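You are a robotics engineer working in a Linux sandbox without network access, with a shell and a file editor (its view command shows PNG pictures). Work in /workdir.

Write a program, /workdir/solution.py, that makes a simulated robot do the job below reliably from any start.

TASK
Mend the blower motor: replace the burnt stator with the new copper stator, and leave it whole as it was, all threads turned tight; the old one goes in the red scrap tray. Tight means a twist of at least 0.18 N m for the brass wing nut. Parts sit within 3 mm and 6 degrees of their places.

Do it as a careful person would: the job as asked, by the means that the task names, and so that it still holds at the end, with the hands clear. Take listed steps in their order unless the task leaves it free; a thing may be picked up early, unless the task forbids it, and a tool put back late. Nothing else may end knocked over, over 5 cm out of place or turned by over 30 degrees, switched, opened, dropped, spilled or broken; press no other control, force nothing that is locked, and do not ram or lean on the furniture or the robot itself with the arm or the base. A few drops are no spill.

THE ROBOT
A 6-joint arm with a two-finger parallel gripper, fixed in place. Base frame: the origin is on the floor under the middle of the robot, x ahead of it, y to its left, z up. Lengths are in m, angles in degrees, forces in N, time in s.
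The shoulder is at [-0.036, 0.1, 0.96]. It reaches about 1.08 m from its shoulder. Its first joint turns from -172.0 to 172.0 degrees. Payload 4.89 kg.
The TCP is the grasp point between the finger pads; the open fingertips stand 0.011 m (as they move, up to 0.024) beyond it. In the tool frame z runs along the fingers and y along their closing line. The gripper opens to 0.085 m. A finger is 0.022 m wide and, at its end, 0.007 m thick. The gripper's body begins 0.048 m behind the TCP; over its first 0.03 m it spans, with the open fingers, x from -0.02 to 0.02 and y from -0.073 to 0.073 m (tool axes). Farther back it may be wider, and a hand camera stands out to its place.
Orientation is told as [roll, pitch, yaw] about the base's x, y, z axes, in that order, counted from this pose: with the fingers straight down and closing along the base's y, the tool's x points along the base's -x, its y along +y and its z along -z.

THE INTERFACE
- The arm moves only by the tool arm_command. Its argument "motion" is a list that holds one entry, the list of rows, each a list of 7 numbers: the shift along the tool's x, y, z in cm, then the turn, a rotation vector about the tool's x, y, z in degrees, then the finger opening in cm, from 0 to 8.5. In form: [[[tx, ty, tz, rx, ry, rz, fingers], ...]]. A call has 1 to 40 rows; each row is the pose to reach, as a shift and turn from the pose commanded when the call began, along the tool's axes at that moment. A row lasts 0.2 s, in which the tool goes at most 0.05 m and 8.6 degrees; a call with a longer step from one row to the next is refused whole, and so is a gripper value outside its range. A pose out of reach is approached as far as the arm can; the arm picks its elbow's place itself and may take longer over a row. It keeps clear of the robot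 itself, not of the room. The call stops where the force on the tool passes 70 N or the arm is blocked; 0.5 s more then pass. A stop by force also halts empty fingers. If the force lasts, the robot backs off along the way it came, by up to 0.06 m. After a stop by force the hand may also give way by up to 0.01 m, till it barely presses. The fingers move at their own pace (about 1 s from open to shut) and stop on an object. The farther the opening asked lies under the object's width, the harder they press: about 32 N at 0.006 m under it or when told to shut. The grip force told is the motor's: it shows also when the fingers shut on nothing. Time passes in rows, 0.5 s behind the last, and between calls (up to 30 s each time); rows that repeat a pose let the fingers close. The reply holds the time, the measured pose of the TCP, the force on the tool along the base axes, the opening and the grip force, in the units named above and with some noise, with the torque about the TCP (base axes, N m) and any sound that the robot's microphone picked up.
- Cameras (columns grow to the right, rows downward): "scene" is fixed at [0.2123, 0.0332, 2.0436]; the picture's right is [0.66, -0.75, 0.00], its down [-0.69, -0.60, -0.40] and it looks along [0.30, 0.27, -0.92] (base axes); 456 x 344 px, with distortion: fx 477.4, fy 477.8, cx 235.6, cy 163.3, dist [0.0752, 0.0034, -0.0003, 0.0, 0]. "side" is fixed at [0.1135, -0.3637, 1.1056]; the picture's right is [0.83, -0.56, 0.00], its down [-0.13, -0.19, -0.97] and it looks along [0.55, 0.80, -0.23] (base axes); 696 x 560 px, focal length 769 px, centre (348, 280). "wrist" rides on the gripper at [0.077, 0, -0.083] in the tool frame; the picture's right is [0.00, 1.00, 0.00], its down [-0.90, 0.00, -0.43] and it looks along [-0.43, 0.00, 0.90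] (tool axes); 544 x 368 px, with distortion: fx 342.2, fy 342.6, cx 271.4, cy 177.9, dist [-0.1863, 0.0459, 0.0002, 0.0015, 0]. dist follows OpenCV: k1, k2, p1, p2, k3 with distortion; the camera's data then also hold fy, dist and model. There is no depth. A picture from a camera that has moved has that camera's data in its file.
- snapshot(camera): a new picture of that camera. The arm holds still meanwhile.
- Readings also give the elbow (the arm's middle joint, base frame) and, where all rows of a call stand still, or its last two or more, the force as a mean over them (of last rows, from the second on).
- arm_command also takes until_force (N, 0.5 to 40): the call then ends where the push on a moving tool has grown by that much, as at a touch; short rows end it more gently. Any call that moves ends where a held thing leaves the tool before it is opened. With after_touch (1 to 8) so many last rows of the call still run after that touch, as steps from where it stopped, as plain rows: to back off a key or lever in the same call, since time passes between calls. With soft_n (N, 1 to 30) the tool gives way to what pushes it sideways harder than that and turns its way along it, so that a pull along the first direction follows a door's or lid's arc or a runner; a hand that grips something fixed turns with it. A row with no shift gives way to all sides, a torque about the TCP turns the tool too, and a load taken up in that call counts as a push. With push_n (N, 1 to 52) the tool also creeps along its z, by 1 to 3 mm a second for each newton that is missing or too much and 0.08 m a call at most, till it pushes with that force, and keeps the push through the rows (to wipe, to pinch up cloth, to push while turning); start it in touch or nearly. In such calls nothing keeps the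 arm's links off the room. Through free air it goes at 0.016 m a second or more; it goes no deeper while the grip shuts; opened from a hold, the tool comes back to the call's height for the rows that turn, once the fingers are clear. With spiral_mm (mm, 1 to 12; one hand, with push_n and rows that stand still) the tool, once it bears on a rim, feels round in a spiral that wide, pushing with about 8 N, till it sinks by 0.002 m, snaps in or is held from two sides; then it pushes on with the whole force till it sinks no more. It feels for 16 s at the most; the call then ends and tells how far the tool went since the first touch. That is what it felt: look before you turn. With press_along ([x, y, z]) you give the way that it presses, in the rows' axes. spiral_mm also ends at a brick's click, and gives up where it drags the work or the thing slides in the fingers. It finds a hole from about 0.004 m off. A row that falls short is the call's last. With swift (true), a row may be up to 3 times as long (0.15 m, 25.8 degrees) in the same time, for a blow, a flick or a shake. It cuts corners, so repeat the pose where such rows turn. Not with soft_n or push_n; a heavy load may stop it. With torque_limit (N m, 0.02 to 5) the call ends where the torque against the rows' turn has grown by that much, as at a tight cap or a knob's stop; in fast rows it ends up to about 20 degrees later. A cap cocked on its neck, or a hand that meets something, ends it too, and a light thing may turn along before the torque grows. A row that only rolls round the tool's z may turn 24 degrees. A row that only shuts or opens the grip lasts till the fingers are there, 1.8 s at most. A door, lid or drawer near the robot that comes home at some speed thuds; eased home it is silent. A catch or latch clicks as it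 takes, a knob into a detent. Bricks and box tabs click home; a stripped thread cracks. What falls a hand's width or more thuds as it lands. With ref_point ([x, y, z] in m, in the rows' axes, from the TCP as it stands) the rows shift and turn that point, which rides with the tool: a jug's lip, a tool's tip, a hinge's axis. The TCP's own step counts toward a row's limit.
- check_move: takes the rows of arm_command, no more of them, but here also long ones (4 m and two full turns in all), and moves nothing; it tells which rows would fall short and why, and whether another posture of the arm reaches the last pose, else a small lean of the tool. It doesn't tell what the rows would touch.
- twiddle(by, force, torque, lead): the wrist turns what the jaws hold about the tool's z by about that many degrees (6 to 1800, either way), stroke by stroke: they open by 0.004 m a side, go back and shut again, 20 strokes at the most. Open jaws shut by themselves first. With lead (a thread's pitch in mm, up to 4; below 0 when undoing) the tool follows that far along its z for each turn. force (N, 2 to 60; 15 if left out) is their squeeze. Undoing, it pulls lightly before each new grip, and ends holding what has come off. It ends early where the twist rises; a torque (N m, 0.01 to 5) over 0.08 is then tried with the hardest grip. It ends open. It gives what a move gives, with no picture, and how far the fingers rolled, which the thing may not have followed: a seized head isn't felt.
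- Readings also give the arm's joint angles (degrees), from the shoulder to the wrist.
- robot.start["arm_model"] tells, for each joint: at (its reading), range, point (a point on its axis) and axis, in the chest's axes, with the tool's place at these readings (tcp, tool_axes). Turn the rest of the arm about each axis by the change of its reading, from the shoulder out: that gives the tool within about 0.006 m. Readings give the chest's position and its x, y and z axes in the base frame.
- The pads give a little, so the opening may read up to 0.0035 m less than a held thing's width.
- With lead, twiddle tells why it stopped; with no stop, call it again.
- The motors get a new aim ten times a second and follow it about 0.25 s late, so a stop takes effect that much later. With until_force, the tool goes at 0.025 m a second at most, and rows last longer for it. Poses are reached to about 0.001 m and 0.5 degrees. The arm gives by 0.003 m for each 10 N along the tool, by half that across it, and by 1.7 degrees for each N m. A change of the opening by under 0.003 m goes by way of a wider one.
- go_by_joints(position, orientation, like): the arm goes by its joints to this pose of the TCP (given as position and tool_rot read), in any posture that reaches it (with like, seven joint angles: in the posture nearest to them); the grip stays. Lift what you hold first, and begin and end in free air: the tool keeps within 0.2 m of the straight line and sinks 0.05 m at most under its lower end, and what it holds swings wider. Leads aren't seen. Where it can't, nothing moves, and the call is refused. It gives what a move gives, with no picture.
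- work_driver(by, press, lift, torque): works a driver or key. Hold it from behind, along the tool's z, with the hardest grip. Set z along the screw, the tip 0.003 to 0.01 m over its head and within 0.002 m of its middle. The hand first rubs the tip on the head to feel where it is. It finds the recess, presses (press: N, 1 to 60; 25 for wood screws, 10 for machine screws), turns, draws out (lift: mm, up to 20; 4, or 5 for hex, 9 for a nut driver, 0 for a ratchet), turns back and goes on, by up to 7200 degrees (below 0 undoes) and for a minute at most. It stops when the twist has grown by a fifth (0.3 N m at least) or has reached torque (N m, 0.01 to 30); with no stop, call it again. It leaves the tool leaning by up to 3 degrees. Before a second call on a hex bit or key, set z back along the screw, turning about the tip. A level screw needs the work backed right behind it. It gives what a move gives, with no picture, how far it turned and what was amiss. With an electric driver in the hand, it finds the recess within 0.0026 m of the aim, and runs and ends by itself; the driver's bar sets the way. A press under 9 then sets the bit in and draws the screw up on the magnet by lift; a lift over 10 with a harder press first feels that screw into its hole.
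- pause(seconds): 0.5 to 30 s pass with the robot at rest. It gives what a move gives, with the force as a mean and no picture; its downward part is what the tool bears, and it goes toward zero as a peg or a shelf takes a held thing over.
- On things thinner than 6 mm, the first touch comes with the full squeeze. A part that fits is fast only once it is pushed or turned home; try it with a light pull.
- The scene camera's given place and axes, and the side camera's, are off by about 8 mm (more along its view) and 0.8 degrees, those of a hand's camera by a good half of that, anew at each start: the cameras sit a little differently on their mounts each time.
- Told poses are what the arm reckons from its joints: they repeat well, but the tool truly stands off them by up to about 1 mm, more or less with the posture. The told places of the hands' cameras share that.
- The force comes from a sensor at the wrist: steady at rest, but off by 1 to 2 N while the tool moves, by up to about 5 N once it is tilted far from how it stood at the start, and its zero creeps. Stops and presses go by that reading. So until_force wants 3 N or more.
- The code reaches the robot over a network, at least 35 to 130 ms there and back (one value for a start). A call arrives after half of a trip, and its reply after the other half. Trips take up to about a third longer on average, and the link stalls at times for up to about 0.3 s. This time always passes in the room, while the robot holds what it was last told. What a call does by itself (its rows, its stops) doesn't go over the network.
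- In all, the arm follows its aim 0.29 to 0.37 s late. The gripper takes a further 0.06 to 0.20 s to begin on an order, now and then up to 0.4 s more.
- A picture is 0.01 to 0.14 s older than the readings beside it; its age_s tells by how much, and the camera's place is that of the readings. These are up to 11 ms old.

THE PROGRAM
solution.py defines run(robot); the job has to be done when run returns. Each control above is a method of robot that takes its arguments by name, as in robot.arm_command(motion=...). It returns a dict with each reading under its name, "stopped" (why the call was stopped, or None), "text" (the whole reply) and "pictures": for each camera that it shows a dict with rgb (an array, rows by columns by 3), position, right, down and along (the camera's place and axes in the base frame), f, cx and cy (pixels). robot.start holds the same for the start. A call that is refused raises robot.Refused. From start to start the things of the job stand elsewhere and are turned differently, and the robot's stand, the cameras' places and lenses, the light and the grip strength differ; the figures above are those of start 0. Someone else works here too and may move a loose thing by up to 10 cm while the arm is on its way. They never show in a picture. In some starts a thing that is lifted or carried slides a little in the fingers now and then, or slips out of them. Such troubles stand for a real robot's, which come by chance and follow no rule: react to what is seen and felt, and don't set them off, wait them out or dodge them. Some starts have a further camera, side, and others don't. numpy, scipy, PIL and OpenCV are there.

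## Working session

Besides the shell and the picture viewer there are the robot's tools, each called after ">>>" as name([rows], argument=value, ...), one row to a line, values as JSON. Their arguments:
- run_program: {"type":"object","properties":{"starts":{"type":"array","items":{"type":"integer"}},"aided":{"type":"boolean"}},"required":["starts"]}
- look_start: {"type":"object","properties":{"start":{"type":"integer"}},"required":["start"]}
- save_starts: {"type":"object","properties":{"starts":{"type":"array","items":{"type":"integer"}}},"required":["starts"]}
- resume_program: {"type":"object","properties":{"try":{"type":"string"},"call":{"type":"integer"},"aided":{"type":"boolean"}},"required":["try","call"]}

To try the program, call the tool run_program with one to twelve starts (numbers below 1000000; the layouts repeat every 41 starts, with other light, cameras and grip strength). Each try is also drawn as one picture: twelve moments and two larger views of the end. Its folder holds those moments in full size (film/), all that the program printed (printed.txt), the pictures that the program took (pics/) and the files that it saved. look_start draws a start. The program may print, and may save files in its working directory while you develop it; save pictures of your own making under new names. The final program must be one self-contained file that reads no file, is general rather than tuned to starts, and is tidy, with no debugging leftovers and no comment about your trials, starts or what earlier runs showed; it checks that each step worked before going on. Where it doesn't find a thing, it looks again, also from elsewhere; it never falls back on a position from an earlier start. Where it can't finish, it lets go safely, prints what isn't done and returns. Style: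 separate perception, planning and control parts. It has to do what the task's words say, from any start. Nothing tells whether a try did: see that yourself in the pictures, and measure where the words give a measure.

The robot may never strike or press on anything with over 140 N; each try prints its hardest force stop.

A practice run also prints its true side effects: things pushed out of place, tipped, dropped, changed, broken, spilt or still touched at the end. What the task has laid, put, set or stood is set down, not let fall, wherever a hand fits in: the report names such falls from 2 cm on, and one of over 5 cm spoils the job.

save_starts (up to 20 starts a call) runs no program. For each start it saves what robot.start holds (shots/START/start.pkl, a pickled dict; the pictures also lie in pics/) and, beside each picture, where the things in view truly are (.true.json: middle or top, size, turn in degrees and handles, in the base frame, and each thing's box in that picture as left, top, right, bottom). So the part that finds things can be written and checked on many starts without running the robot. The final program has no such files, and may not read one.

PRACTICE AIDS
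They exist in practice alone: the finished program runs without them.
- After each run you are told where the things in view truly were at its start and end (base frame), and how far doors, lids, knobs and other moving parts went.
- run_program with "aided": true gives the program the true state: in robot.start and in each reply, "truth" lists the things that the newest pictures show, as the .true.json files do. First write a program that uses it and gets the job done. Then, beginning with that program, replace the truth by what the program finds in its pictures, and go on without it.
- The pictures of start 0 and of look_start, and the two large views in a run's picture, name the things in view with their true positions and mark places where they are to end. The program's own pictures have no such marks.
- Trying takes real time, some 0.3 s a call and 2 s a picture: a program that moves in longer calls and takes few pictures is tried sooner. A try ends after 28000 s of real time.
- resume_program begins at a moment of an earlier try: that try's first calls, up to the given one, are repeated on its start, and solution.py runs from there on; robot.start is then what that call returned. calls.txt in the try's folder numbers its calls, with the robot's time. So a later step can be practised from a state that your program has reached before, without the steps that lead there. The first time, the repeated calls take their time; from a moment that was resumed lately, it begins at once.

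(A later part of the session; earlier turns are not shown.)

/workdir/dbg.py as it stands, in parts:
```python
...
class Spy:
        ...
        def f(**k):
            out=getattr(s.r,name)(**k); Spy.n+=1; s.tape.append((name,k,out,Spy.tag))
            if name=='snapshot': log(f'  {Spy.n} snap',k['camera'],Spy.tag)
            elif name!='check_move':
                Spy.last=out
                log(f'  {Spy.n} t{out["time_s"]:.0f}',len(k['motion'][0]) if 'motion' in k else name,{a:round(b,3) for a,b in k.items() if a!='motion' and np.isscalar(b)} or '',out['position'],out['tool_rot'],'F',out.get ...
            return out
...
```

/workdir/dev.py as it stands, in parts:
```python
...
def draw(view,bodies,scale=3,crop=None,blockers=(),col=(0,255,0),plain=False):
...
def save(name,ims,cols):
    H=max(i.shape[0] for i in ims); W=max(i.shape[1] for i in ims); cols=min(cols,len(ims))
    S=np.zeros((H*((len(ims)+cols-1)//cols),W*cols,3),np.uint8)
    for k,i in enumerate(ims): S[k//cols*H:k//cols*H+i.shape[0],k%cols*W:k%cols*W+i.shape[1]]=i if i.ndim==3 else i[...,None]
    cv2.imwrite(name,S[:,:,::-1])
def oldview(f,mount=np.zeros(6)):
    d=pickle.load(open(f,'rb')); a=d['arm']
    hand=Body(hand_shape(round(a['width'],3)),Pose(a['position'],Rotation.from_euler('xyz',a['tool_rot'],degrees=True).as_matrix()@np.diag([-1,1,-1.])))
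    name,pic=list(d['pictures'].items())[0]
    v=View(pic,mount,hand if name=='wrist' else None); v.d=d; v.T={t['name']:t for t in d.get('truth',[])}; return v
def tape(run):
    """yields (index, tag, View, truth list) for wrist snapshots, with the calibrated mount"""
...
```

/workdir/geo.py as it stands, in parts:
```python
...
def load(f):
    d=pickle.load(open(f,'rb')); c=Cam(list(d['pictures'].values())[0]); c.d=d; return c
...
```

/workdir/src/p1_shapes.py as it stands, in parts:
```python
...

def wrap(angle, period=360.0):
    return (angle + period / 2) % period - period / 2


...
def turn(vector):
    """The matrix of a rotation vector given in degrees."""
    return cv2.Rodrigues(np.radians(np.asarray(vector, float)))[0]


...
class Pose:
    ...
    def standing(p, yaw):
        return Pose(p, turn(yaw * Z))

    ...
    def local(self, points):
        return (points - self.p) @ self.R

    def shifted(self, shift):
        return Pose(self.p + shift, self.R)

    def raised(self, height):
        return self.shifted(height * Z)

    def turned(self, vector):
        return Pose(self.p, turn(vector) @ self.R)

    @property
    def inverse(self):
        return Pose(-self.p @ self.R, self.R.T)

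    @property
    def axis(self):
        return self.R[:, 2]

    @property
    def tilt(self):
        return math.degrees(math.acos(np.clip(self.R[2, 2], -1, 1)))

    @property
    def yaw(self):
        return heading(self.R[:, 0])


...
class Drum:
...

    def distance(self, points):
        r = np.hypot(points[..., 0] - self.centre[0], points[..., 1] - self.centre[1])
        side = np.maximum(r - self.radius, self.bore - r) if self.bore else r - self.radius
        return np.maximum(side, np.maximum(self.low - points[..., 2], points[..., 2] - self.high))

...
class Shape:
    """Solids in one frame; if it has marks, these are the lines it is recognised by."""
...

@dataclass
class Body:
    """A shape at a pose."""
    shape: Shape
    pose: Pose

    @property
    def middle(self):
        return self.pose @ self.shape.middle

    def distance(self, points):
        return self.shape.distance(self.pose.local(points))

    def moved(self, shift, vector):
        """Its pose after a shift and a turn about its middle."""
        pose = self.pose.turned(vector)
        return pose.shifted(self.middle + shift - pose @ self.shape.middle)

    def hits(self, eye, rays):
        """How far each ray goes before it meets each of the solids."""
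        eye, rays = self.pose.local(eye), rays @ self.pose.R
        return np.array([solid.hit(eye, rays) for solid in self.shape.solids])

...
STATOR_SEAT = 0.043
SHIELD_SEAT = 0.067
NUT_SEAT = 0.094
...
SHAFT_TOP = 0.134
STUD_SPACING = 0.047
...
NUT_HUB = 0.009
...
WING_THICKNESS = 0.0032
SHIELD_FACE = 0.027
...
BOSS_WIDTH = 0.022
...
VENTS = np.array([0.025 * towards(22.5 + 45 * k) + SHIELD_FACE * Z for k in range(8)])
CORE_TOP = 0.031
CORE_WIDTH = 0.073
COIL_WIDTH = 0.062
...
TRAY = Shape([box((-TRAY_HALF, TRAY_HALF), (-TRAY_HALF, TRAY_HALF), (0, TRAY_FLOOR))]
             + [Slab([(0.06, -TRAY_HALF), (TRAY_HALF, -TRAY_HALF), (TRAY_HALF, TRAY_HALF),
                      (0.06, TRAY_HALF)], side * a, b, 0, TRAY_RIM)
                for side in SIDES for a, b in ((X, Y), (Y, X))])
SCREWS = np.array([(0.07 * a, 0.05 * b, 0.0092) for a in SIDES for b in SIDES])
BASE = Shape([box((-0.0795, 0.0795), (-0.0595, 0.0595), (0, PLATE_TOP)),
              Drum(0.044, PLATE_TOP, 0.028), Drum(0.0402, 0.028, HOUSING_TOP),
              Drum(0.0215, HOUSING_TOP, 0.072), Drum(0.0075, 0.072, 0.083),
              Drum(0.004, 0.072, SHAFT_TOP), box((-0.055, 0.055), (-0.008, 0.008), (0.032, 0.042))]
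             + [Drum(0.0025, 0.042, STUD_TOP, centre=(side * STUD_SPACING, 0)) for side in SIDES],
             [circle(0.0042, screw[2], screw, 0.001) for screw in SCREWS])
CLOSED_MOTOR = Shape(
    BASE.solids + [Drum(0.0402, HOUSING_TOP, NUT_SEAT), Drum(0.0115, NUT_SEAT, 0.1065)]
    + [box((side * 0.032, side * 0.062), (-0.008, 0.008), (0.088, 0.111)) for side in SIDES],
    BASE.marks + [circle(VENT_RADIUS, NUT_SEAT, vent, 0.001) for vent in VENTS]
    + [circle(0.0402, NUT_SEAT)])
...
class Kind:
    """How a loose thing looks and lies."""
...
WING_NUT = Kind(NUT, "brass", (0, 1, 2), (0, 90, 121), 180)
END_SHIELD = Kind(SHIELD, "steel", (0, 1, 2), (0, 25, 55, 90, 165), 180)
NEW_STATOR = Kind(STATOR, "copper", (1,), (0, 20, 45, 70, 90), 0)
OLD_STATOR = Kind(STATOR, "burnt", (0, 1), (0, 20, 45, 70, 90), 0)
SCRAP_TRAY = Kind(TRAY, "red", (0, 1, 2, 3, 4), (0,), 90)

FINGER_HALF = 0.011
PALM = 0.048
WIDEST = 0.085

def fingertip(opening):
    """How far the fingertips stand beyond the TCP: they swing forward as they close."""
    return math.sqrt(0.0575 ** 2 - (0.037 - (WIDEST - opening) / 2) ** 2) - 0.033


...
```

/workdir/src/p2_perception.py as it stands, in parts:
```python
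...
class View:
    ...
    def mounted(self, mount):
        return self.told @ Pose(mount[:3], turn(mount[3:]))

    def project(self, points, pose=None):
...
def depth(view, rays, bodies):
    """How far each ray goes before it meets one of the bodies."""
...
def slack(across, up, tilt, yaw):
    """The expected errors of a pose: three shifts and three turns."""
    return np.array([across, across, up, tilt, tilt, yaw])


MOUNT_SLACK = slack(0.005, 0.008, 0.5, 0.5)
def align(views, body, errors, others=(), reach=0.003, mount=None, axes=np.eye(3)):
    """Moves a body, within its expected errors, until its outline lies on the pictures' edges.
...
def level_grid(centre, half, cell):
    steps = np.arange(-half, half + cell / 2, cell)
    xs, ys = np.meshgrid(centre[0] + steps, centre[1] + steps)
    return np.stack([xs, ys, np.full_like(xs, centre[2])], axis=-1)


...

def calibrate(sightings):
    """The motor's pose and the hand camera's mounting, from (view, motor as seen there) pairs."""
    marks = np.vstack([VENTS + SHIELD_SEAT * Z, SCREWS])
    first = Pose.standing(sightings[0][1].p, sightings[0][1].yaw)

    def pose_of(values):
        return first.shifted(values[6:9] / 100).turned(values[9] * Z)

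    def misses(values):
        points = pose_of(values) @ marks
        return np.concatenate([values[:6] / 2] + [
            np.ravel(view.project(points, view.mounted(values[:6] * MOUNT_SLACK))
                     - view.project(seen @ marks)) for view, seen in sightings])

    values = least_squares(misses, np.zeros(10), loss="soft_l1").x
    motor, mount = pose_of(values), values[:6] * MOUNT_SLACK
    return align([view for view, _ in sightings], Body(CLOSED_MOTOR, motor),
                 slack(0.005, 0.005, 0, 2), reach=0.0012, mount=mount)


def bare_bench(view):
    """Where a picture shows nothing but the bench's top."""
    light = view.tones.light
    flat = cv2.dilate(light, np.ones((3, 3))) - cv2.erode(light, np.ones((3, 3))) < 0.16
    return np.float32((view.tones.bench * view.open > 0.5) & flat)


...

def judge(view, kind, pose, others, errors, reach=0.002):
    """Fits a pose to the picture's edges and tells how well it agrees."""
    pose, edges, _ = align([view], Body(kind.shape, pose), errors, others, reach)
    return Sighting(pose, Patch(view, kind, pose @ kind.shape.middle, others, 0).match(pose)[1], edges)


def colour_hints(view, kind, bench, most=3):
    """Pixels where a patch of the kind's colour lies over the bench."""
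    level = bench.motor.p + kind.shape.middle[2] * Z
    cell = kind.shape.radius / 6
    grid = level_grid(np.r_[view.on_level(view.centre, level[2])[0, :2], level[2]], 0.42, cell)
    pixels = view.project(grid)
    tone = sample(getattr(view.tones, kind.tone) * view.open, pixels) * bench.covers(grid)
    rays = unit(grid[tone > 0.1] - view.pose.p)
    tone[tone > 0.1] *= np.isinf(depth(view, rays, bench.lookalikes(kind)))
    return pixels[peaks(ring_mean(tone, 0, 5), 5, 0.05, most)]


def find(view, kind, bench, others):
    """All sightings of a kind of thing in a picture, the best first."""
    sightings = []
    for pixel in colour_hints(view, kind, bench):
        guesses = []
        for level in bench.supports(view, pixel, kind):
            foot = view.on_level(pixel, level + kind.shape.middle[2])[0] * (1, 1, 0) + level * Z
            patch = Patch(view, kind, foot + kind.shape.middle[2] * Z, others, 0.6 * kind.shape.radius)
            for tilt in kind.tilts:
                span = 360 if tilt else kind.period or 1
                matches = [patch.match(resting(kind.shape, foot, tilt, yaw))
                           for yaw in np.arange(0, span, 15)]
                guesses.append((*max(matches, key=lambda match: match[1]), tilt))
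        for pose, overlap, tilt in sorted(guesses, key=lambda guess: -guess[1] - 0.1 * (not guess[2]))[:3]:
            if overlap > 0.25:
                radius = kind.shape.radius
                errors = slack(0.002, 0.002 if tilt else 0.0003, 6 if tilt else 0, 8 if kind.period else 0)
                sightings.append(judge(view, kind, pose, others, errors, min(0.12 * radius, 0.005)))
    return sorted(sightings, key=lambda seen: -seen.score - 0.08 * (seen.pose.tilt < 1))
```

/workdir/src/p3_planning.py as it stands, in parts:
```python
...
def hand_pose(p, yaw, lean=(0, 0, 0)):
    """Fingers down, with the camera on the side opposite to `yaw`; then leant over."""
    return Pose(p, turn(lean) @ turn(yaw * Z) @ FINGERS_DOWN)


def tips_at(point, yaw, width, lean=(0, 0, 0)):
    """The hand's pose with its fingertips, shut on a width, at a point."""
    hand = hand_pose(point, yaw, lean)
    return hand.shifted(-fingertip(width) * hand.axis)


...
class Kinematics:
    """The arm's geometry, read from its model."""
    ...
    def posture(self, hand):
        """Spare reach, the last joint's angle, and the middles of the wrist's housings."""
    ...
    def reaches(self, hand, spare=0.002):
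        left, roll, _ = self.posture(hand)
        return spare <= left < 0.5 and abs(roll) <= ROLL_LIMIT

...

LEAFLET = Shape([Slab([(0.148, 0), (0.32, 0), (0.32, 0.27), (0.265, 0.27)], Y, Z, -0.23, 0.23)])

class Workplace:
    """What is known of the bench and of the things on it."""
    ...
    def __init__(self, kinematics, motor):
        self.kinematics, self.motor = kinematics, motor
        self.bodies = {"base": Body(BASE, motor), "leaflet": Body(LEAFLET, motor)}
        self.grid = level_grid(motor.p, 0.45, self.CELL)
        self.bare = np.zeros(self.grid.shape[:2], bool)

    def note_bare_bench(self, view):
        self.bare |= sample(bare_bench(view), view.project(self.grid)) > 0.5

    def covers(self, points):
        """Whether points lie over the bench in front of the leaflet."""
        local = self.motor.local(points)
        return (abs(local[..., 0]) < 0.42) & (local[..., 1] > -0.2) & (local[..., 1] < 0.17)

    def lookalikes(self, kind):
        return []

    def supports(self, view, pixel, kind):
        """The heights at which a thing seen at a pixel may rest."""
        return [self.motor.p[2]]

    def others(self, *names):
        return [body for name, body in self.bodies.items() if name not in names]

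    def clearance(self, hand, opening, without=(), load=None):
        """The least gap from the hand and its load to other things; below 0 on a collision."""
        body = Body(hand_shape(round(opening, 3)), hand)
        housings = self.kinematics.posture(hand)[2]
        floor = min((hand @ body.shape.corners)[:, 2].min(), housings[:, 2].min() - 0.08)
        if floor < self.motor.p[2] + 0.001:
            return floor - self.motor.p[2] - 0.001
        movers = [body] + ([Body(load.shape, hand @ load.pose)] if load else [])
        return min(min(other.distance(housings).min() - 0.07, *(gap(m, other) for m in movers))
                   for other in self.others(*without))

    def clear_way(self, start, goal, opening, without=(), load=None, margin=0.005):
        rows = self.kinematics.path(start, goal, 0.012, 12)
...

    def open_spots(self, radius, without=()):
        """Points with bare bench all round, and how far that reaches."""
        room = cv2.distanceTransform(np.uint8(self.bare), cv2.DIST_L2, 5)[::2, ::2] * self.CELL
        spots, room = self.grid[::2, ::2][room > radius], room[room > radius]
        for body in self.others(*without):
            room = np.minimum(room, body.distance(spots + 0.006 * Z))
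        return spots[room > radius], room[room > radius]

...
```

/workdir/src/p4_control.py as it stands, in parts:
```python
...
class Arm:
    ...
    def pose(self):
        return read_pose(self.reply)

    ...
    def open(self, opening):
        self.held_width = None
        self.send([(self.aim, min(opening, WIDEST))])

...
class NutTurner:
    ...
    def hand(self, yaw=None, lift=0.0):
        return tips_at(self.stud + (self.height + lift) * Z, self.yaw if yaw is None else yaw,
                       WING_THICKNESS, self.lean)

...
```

```bash
cd /workdir && cat > t10.py <<'EOF'
exec(open('dev.py').read())
for run in sorted(glob.glob('runs/016_*')):
    out=[]
    for k in range(8):
        try: v=oldview(f'{run}/h{k}.pkl')
        except Exception: continue
        t=v.T.get('new copper stator')
        if t: out.append('%s t%d'%((v.hand.pose.local(np.array(t['centre']))*1000).round(0),t['tilt']))
    print(run[9:],*out)
EOF
python3 t10.py; cat ex11.py | head -60
```

```text
start10 [ 0. -1. 14.] t0 [-0.  0. 14.] t0 [-1. -0. 14.] t0 [-1. -0. 14.] t0 [ 0.  0. 14.] t0 [ 2.  0. 14.] t0 [-0.  1. 15.] t0
start13 [ 0.  0. 14.] t0 [-0.  1. 14.] t0 [-1.  0. 14.] t0 [-0.  0. 14.] t0 [ 0.  0. 14.] t0 [-1.  1. 14.] t0 [ 0.  0. 14.] t0
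start17 [-0. -0. 14.] t0 [ 0.  0. 14.] t0 [ 0. -0. 14.] t0 [ 1.  0. 15.] t0 [-0.  0. 12.] t0 [-1.  0. 14.] t0 [-1.  1. 15.] t0 [-0.  0. 14.] t0
start19 [ 0. -0. 14.] t0 [-0.  0. 14.] t0 [-1. -0. 14.] t0 [-0. -0. 14.] t0 [ 0. -0. 14.] t0 [-0. -1. 14.] t0 [-0.  0. 14.] t0
start2 [-0.  0. 14.] t0 [ 0.  1. 14.] t0 [-0.  2. 14.] t0 [-0.  1. 14.] t0 [ 1.  2. 14.] t0 [-1.  1. 13.] t0 [-1.  2. 14.] t0
start22 [-0. -0. 14.] t0 [-0.  0. 14.] t0 [ 0. -0. 14.] t0 [-1. -0. 14.] t0 [-0. -0. 15.] t0 [-1.  1. 15.] t0
start25 [-0. -0. 15.] t0
start5 [-0. -0. 15.] t0 [-1. -1. 15.] t0 [ 0. -1. 15.] t0 [-0. -1. 15.] t0 [-0. -1. 14.] t0 [-1. -1. 14.] t0 [-1. -0. 14.] t0 [-1. -1. 15.] t0
def run(robot):
    a=Arm(robot); log=open('log.txt','w')
    T={t['name']:t for t in robot.start['truth']}
    c=np.array(T['motor end shield']['centre'][:2]); phi=T['motor end shield']['yaw']+90
    v=np.array([math.cos(math.radians(phi)),math.sin(math.radians(phi))]); u=np.array([-v[1],v[0]])
    b=np.array([0.06,0]); rad=(c-b)/np.linalg.norm(c-b); az=math.degrees(math.atan2(rad[1],rad[0]))
    def st(): return np.array(tr(a.last,'copper')[0][0])
    a.move([*(c-0.08*rad),0.98],az); a.snap('wrist','o'); a.snap('scene','sc'); a.g(8.4)
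    spots=[c-0.12*v+0.10*u,c-0.12*v-0.02*u]
    for k in range(8):
        s=st(); r=s[:2]-c; yaw=math.degrees(math.atan2(r[1],r[0]))
        if (s[:2]-c)@v>0.06 and abs((s[:2]-c)@u)<0.08: yaw=phi
        elif (s[:2]-c)@v<-0.06: yaw=phi
        else: yaw=phi+90
        a.move([*s[:2],0.92],yaw,grip=8.5); s=st(); print('stator',k,tr(a.last,'copper'),file=log)
        if tr(a.last,'copper')[0][2]%180>5: break
        a.move([*s[:2],0.86],yaw); a.snap('wrist',f's{k}'); a.z(0.768,step=0.02); a.g(0); r0=a.p-st(); t0=a.last['time_s']
        def rel(t):
            d=np.round((a.p-st()-r0)*1000)
            bad=np.abs(d).max()>1.5 or a.last['width']<0.071
            if bad: print(' ',t,round(a.last['time_s']-t0,1),a.last['position'][2],d,tr(a.last,'copper')[0][1:],a.last['width'],a.last['finger_force'],a.last['wrist_force'][2],(a.last['stopped'] or '')[:50],a.last.get('sound',''),file=log)
            return a.last['width']<0.055 or a.last['finger_force']<5
        lost=False
        for i,z in enumerate((0.78,0.80,0.84,0.90)):
            a.z(z,step=0.02)
            if rel('up'): lost=True; break
        if not lost:
            a.snap('wrist',f'h{k}')
            a.move([*spots[k%2],0.90],phi); lost=rel('over')
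        if not lost: a.z(0.785); lost=rel('low')
        if not lost: a.z(0.755,until_force=4); rel('down')
        else: a.last=robot.pause(seconds=1); rel('after'); a.extra(); a.z(0.92)
        a.g(8.5); a.z(0.92)
```

```bash
cd /workdir && cp -r src src_bak1 && python3 - <<'EOF'
import re
# ---------------- p1
s=open('src/p1_shapes.py').read()
s=s.replace('''SCRAP_TRAY = Kind(TRAY, "red", (0, 1, 2, 3, 4), (0,), 90)
''','''SCRAP_TRAY = Kind(TRAY, "red", (0, 1, 2, 3, 4), (0,), 90)
NUTS = {"right nut": 1, "left nut": -1}
KINDS = {"right nut": WING_NUT, "left nut": WING_NUT, "end shield": END_SHIELD,
         "old stator": OLD_STATOR, "new stator": NEW_STATOR, "tray": SCRAP_TRAY}
''')
s=s.replace('''    def distance(self, points):
        return self.shape.distance(self.pose.local(points))
''','''    @property
    def bottom(self):
        return (self.pose @ self.shape.corners)[:, 2].min()

    @property
    def top(self):
        return (self.pose @ self.shape.corners)[:, 2].max()

    def distance(self, points):
        return self.shape.distance(self.pose.local(points))
''')
s=s.replace('''def wrap(angle''','''def apart(first, second):
    """The level distance between points."""
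    return np.linalg.norm((first - second)[..., :2], axis=-1)


def wrap(angle''',1)
s=s.replace('''    def turned(self, vector):
        return Pose(self.p, turn(vector) @ self.R)
''','''    def backed(self, distance):
        return self.shifted(-distance * self.axis)

    def turned(self, vector):
        return Pose(self.p, turn(vector) @ self.R)
''')
open('src/p1_shapes.py','w').write(s)

# ---------------- p2
s=open('src/p2_perception.py').read()
old=s[s.index('def calibrate('):s.index('def bare_bench(')]
new='''def calibrate(sightings, height=None):
    """The motor's pose and the hand camera's mounting, from (view, motor as seen there) pairs."""
    marks = np.vstack([VENTS + SHIELD_SEAT * Z, SCREWS])
    first = Pose.standing(sightings[-1][1].p, sightings[-1][1].yaw)
    free = np.array([1, 1, height is None])
    if height is not None:
        first.p[2] = height

    def pose_of(values):
        return first.shifted(values[6:9] * free / 100).turned(values[9] * Z)

    def misses(values):
        points = pose_of(values) @ marks
        return np.concatenate([values[:6] / 2, values[8:9] / 100] + [
            np.ravel(view.project(points, view.mounted(values[:6] * MOUNT_SLACK))
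                     - view.project(seen @ marks, view.told)) for view, seen in sightings])

    values = least_squares(misses, np.zeros(10), loss="soft_l1").x
    motor, _, mount = align([view for view, _ in sightings], Body(CLOSED_MOTOR, pose_of(values)),
                            slack(0.005, 0.005 * free[2], 0, 2), reach=0.0012,
                            mount=values[:6] * MOUNT_SLACK)
    return motor, mount


'''
s=s.replace(old,new)
s=s.replace('''def judge(view, kind, pose, others, errors, reach=0.002):
    """Fits a pose to the picture's edges and tells how well it agrees."""
    pose, edges, _ = align([view], Body(kind.shape, pose), errors, others, reach)
''','''def judge(view, kind, pose, others, errors, reach=0.002, axes=np.eye(3)):
    """Fits a pose to the picture's edges and tells how well it agrees."""
    pose, edges, _ = align([view], Body(kind.shape, pose), errors, others, reach, axes=axes)
''')
open('src/p2_perception.py','w').write(s)

# ---------------- p3
s=open('src/p3_planning.py').read()
s=s.replace('''    hand = hand_pose(point, yaw, lean)
    return hand.shifted(-fingertip(width) * hand.axis)
''','''    return hand_pose(point, yaw, lean).backed(fingertip(width))
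''')
s=s.replace('''LEAFLET = Shape(''','''@dataclass
class Grasp:
    """The hand's pose in a part's frame, the width it holds and its opening before."""
    hand: Pose
    width: float
    opening: float
    awkwardness: float = 0.0


def grasps_from_above(height, width, opening, step):
    return [Grasp(tips_at(height * Z, yaw, width), width, opening) for yaw in range(0, 360, step)]


WING_GRASPS = grasps_from_above(NUT_HUB + 0.001, WING_THICKNESS, 0.02, 180)
BOSS_GRASPS = grasps_from_above(SHIELD_FACE + 0.002, BOSS_WIDTH, 0.045, 15)
CORE_GRASPS = grasps_from_above(CORE_TOP - 0.0075, CORE_WIDTH, WIDEST, 15)
COIL_GRASPS = grasps_from_above(CORE_TOP + 0.001, COIL_WIDTH, 0.078, 15)
FITTING_GRASPS = {WING_NUT: WING_GRASPS, END_SHIELD: BOSS_GRASPS, NEW_STATOR: CORE_GRASPS,
                  OLD_STATOR: CORE_GRASPS + COIL_GRASPS}

TRAVEL_HEIGHT = 0.046
LEAFLET = Shape(''')
s=s.replace('''        self.grid = level_grid(motor.p, 0.45, self.CELL)
        self.bare = np.zeros(self.grid.shape[:2], bool)
''','''        self.grid = level_grid(motor.p, 0.45, self.CELL)
        self.bare = np.zeros(self.grid.shape[:2], bool)
        self.seated = set()
        for name in (*NUTS, "end shield", "old stator"):
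            self.note_seated(name)

    @property
    def level(self):
        return self.motor.p[2]

    def seat(self, name):
        """A part's place on the motor."""
        if name in NUTS:
            return self.motor @ Pose((NUTS[name] * STUD_SPACING, 0, NUT_SEAT))
        return self.motor.raised(SHIELD_SEAT if name == "end shield" else STATOR_SEAT)

    def note(self, name, pose):
        self.bodies[name] = Body(KINDS[name].shape, pose)

    def note_seated(self, name):
        self.note(name, self.seat(name))
        self.seated.add(name)

    def note_motor(self, motor):
        self.motor = motor
        self.bodies["base"] = Body(BASE, motor)
        for name in list(self.seated):
            self.note_seated(name)

    def forget(self, name):
        self.bodies.pop(name, None)
        self.seated.discard(name)
''')
s=s.replace('''    def lookalikes(self, kind):
        return []

    def supports(self, view, pixel, kind):
        """The heights at which a thing seen at a pixel may rest."""
        return [self.motor.p[2]]
''','''    def supports(self, view, pixel, others):
        """The heights at which a thing seen at a pixel may rest."""
        rays = view.rays(pixel)
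        hit = view.pose.p[2] + rays[0, 2] * depth(view, rays, others)[0]
        return [self.level] + [hit] * (self.level + 0.002 < hit < self.level + SHAFT_TOP)
''')
s=s.replace('''    def open_spots(self''','''    def hover(self, hand, body):
        """The pose from which the hand comes straight in to a grasp."""
        height = max(self.level + TRAVEL_HEIGHT, body.top) + 0.008 - (hand.p + 0.012 * hand.axis)[2]
        return hand.backed(height / max(-hand.axis[2], 0.6))

    def choose_grasp(self, name, grasps):
        """The grasp with most room round the hand and the least turn of the wrist, or None."""
        body, best, least = self.bodies[name], None, np.inf
        for grasp in grasps:
            hand = body.pose @ grasp.hand
            cost = grasp.awkwardness + abs(self.kinematics.posture(hand)[1]) / 90
            if cost >= least or hand.axis[2] > -0.45:
                continue
            ends = hand, self.hover(hand, body)
            if all(self.kinematics.reaches(end) for end in ends):
                room = min(self.clearance(end, grasp.opening, [name]) for end in ends)
                cost += 150 * max(0.0, 0.008 - room)
                if room > 0 and cost < least:
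                    best, least = grasp, cost
        return best

    def open_spots(self''')
s=s.replace('self.motor.p[2] + 0.001:\n            return floor - self.motor.p[2] - 0.001','self.level + 0.001:\n            return floor - self.level - 0.001')
open('src/p3_planning.py','w').write(s)

s=open('src/p2_perception.py').read()
s=s.replace('def colour_hints(view, kind, bench, most=3):','def colour_hints(view, kind, bench, others, most=3):')
s=s.replace('''    tone[tone > 0.1] *= np.isinf(depth(view, rays, bench.lookalikes(kind)))
''','''    tone[tone > 0.1] *= np.isinf(depth(view, rays, [body for body in others if kind.tone in body.shape.tones]))
''')
s=s.replace('colour_hints(view, kind, bench):','colour_hints(view, kind, bench, others):')
s=s.replace('bench.supports(view, pixel, kind)','bench.supports(view, pixel, others)')
open('src/p2_perception.py','w').write(s)
EOF
grep -n "tones" src/p2_perception.py | head -30
```

```text
66:        self.tones = Tones(self.smooth, self.open)
224:    plate = ring_mean(sample(view.tones.plate * view.open, low), 0.045 / cell, 0.08 / cell)
225:    steel = ring_mean(sample(view.tones.steel * view.open, high), 0, 0.038 / cell)
226:    bench = ring_mean(sample(view.tones.bench * view.open, low), 0.1 / cell, 0.15 / cell)
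234:    light = sample(view.tones.light, pixels)
236:    darkness *= ring_mean(sample(view.tones.steel * view.open, pixels), 7, 9) > 0.4
275:        blue = [sample(view.tones.plate, view.project(pose @ rim)).mean() for pose in poses]
313:    light = view.tones.light
315:    return np.float32((view.tones.bench * view.open > 0.5) & flat)
333:        self.tone = sample(getattr(view.tones, kind.tone), pixels) * self.seen
384:    tone = sample(getattr(view.tones, kind.tone) * view.open, pixels) * bench.covers(grid)
386:    tone[tone > 0.1] *= np.isinf(depth(view, rays, [body for body in others if kind.tone in body.shape.tones]))
```

```bash
cd /workdir && python3 - <<'EOF'
s=open('src/p2_perception.py').read()
s=s.replace('''    tone[tone > 0.1] *= np.isinf(depth(view, rays, [body for body in others if kind.tone in body.shape.tones]))
''','''    twins = [body for body in others if body.shape is kind.shape]
    tone[tone > 0.1] *= np.isinf(depth(view, rays, twins))
''')
open('src/p2_perception.py','w').write(s)
EOF
cat > t11.py <<'EOF'
exec(open('dev.py').read())
K=Kinematics(pickle.load(open('shots/0/start.pkl','rb')))
ims=[]
for run in sorted(glob.glob('runs/018_*')+glob.glob('runs/017_*')):
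    M,off,S=tape(run); W=Workplace(K,M); i,tag,vf,tr=S[0]; v=vf(); B=[]
    T0={t['name']:t for t in pickle.load(open(run+'/tape.pkl','rb'))[0][2]['truth']}
    for name,tn,key in (('new stator','new copper stator','centre'),('tray','motor scrap','top')):
        t0=time.time(); F=find(v,KINDS[name],W,W.others(name)); dt=time.time()-t0
        t=T0[tn]
        print(run[9:],name,'%.1fs'%dt,[((f.pose.p-t[key]-off)[:2].round(4).tolist(),round(f.pose.tilt),round(f.overlap,2),round(f.edges,2)) for f in F[:3]])
        if F: B.append(Body(KINDS[name].shape,F[0].pose))
    ims.append(draw(v,B,1))
save('v/a.png',ims,3)
EOF
python3 t11.py
```

```text
Traceback (most recent call last):
  File "/workdir/t11.py", line 8, in <module>
    t0=time.time(); F=find(v,KINDS[name],W,W.others(name)); dt=time.time()-t0
                      ~~~~^^^^^^^^^^^^^^^^^^^^^^^^^^^^^^^^
  File "<string>", line 746, in find
  File "<string>", line 960, in supports
TypeError: can't multiply sequence by non-int of type 'numpy.bool'
```

View /workdir/v/a.png

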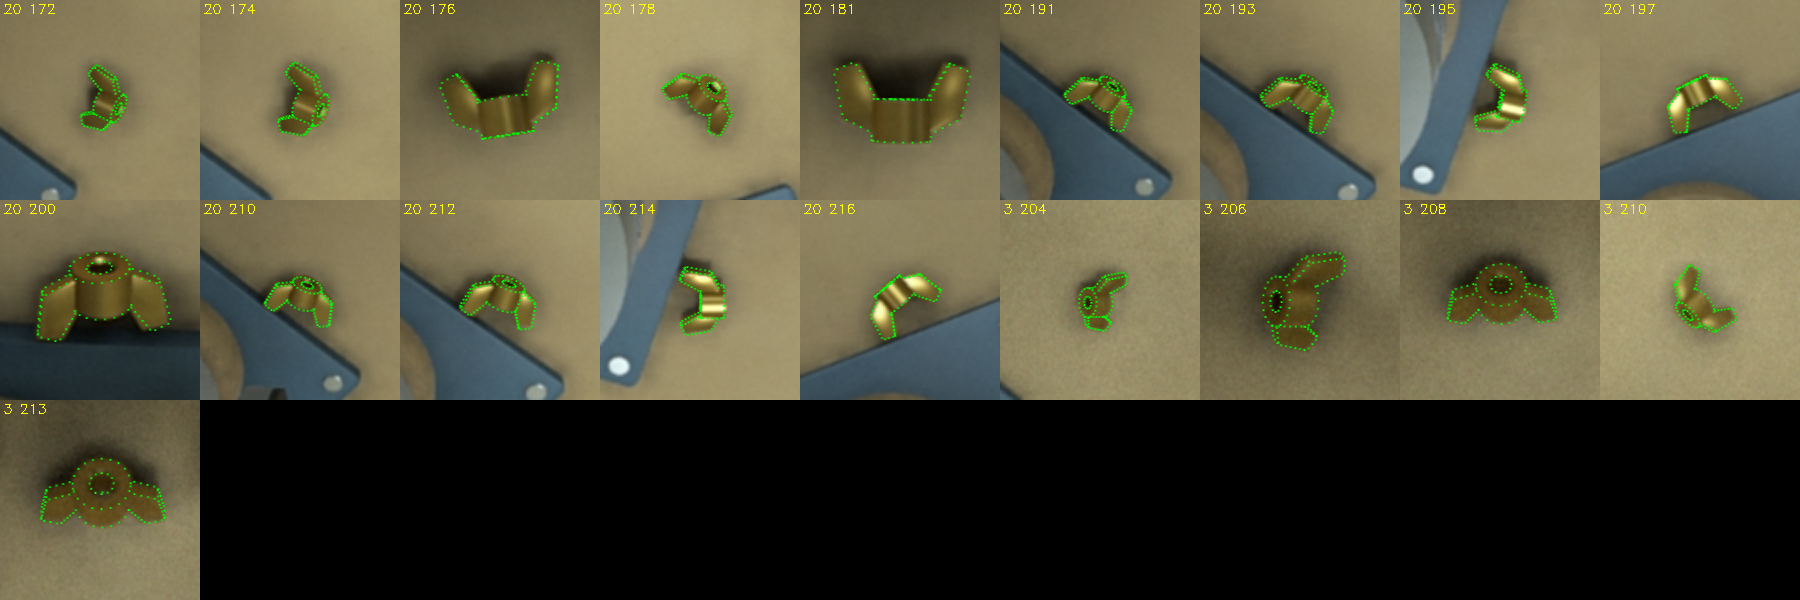

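```bash
cd /workdir && python3 - <<'EOF'
s=open('src/p3_planning.py').read()
s=s.replace("return [self.level] + [hit] * (self.level + 0.002 < hit < self.level + SHAFT_TOP)","return [self.level, hit] if 0.002 < hit - self.level < SHAFT_TOP else [self.level]")
open('src/p3_planning.py','w').write(s)
EOF
python3 t11.py
```

```text
start0 new stator 0.3s [([-0.0016, 0.0006], 0, 0.57, 0.64), ([-0.0027, 0.0104], 14, 0.51, 0.47), ([0.0261, -0.007], 75, 0.46, 0.32)]
start0 tray 0.1s [([0.0092, -0.0012], 0, 0.4, 0.13), ([0.0168, 0.003], 0, 0.4, 0.07), ([0.0182, 0.0015], 0, 0.4, 0.08)]
start5 new stator 0.2s [([-0.0002, 0.0022], 0, 0.54, 0.61), ([0.0099, 0.0042], 14, 0.51, 0.49), ([0.0001, -0.0254], 73, 0.47, 0.34)]
start5 tray 0.0s [([-0.0053, -0.003], 0, 0.87, 0.47)]
start8 new stator 0.3s [([-0.0007, 0.0003], 0, 0.48, 0.55), ([0.0124, 0.0026], 26, 0.49, 0.42), ([0.019, 0.0049], 41, 0.44, 0.41)]
start8 tray 0.1s [([0.0217, 0.0083], 0, 0.51, 0.07), ([0.023, 0.0098], 0, 0.48, 0.05), ([0.0133, 0.0076], 0, 0.47, 0.05)]
start1 new stator 0.3s [([-0.001, -0.0003], 0, 0.56, 0.69), ([-0.0049, 0.0074], 13, 0.49, 0.48), ([0.0274, 0.007], 71, 0.5, 0.42)]
start1 tray 0.0s [([0.0039, -0.0024], 0, 0.92, 0.36)]
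start12 new stator 0.3s [([-0.0007, -0.0001], 0, 0.48, 0.58), ([0.0105, -0.004], 22, 0.46, 0.41), ([0.0194, -0.0012], 42, 0.39, 0.33)]
start12 tray 0.0s [([-0.0012, -0.0035], 0, 0.92, 0.44)]
start20 new stator 0.3s [([0.0005, -0.0005], 0, 0.48, 0.57), ([0.0023, -0.0014], 4, 0.45, 0.52), ([0.0102, 0.0158], 41, 0.37, 0.34)]
start20 tray 0.1s [([0.0037, -0.0034], 0, 0.93, 0.39)]
start24 new stator 0.3s [([-0.0021, -0.0005], 0, 0.53, 0.61), ([0.0253, -0.0005], 65, 0.55, 0.41), ([-0.0062, 0.0076], 12, 0.49, 0.41)]
start24 tray 0.0s [([0.001, -0.0012], 0, 0.94, 0.37)]
start3 new stator 0.3s [([-0.001, 0.0], 0, 0.52, 0.55), ([-0.0013, -0.0103], 16, 0.45, 0.51), ([0.0268, 0.0012], 72, 0.44, 0.34)]
start3 tray 0.0s [([0.0006, -0.0009], 0, 0.95, 0.49)]
start7 new stator 0.3s [([-0.0018, 0.0001], 0, 0.55, 0.65), ([-0.0038, 0.0065], 8, 0.53, 0.47), ([0.026, -0.0059], 74, 0.55, 0.41)]
start7 tray 0.0s [([0.0028, -0.0009], 0, 0.84, 0.41)]
```

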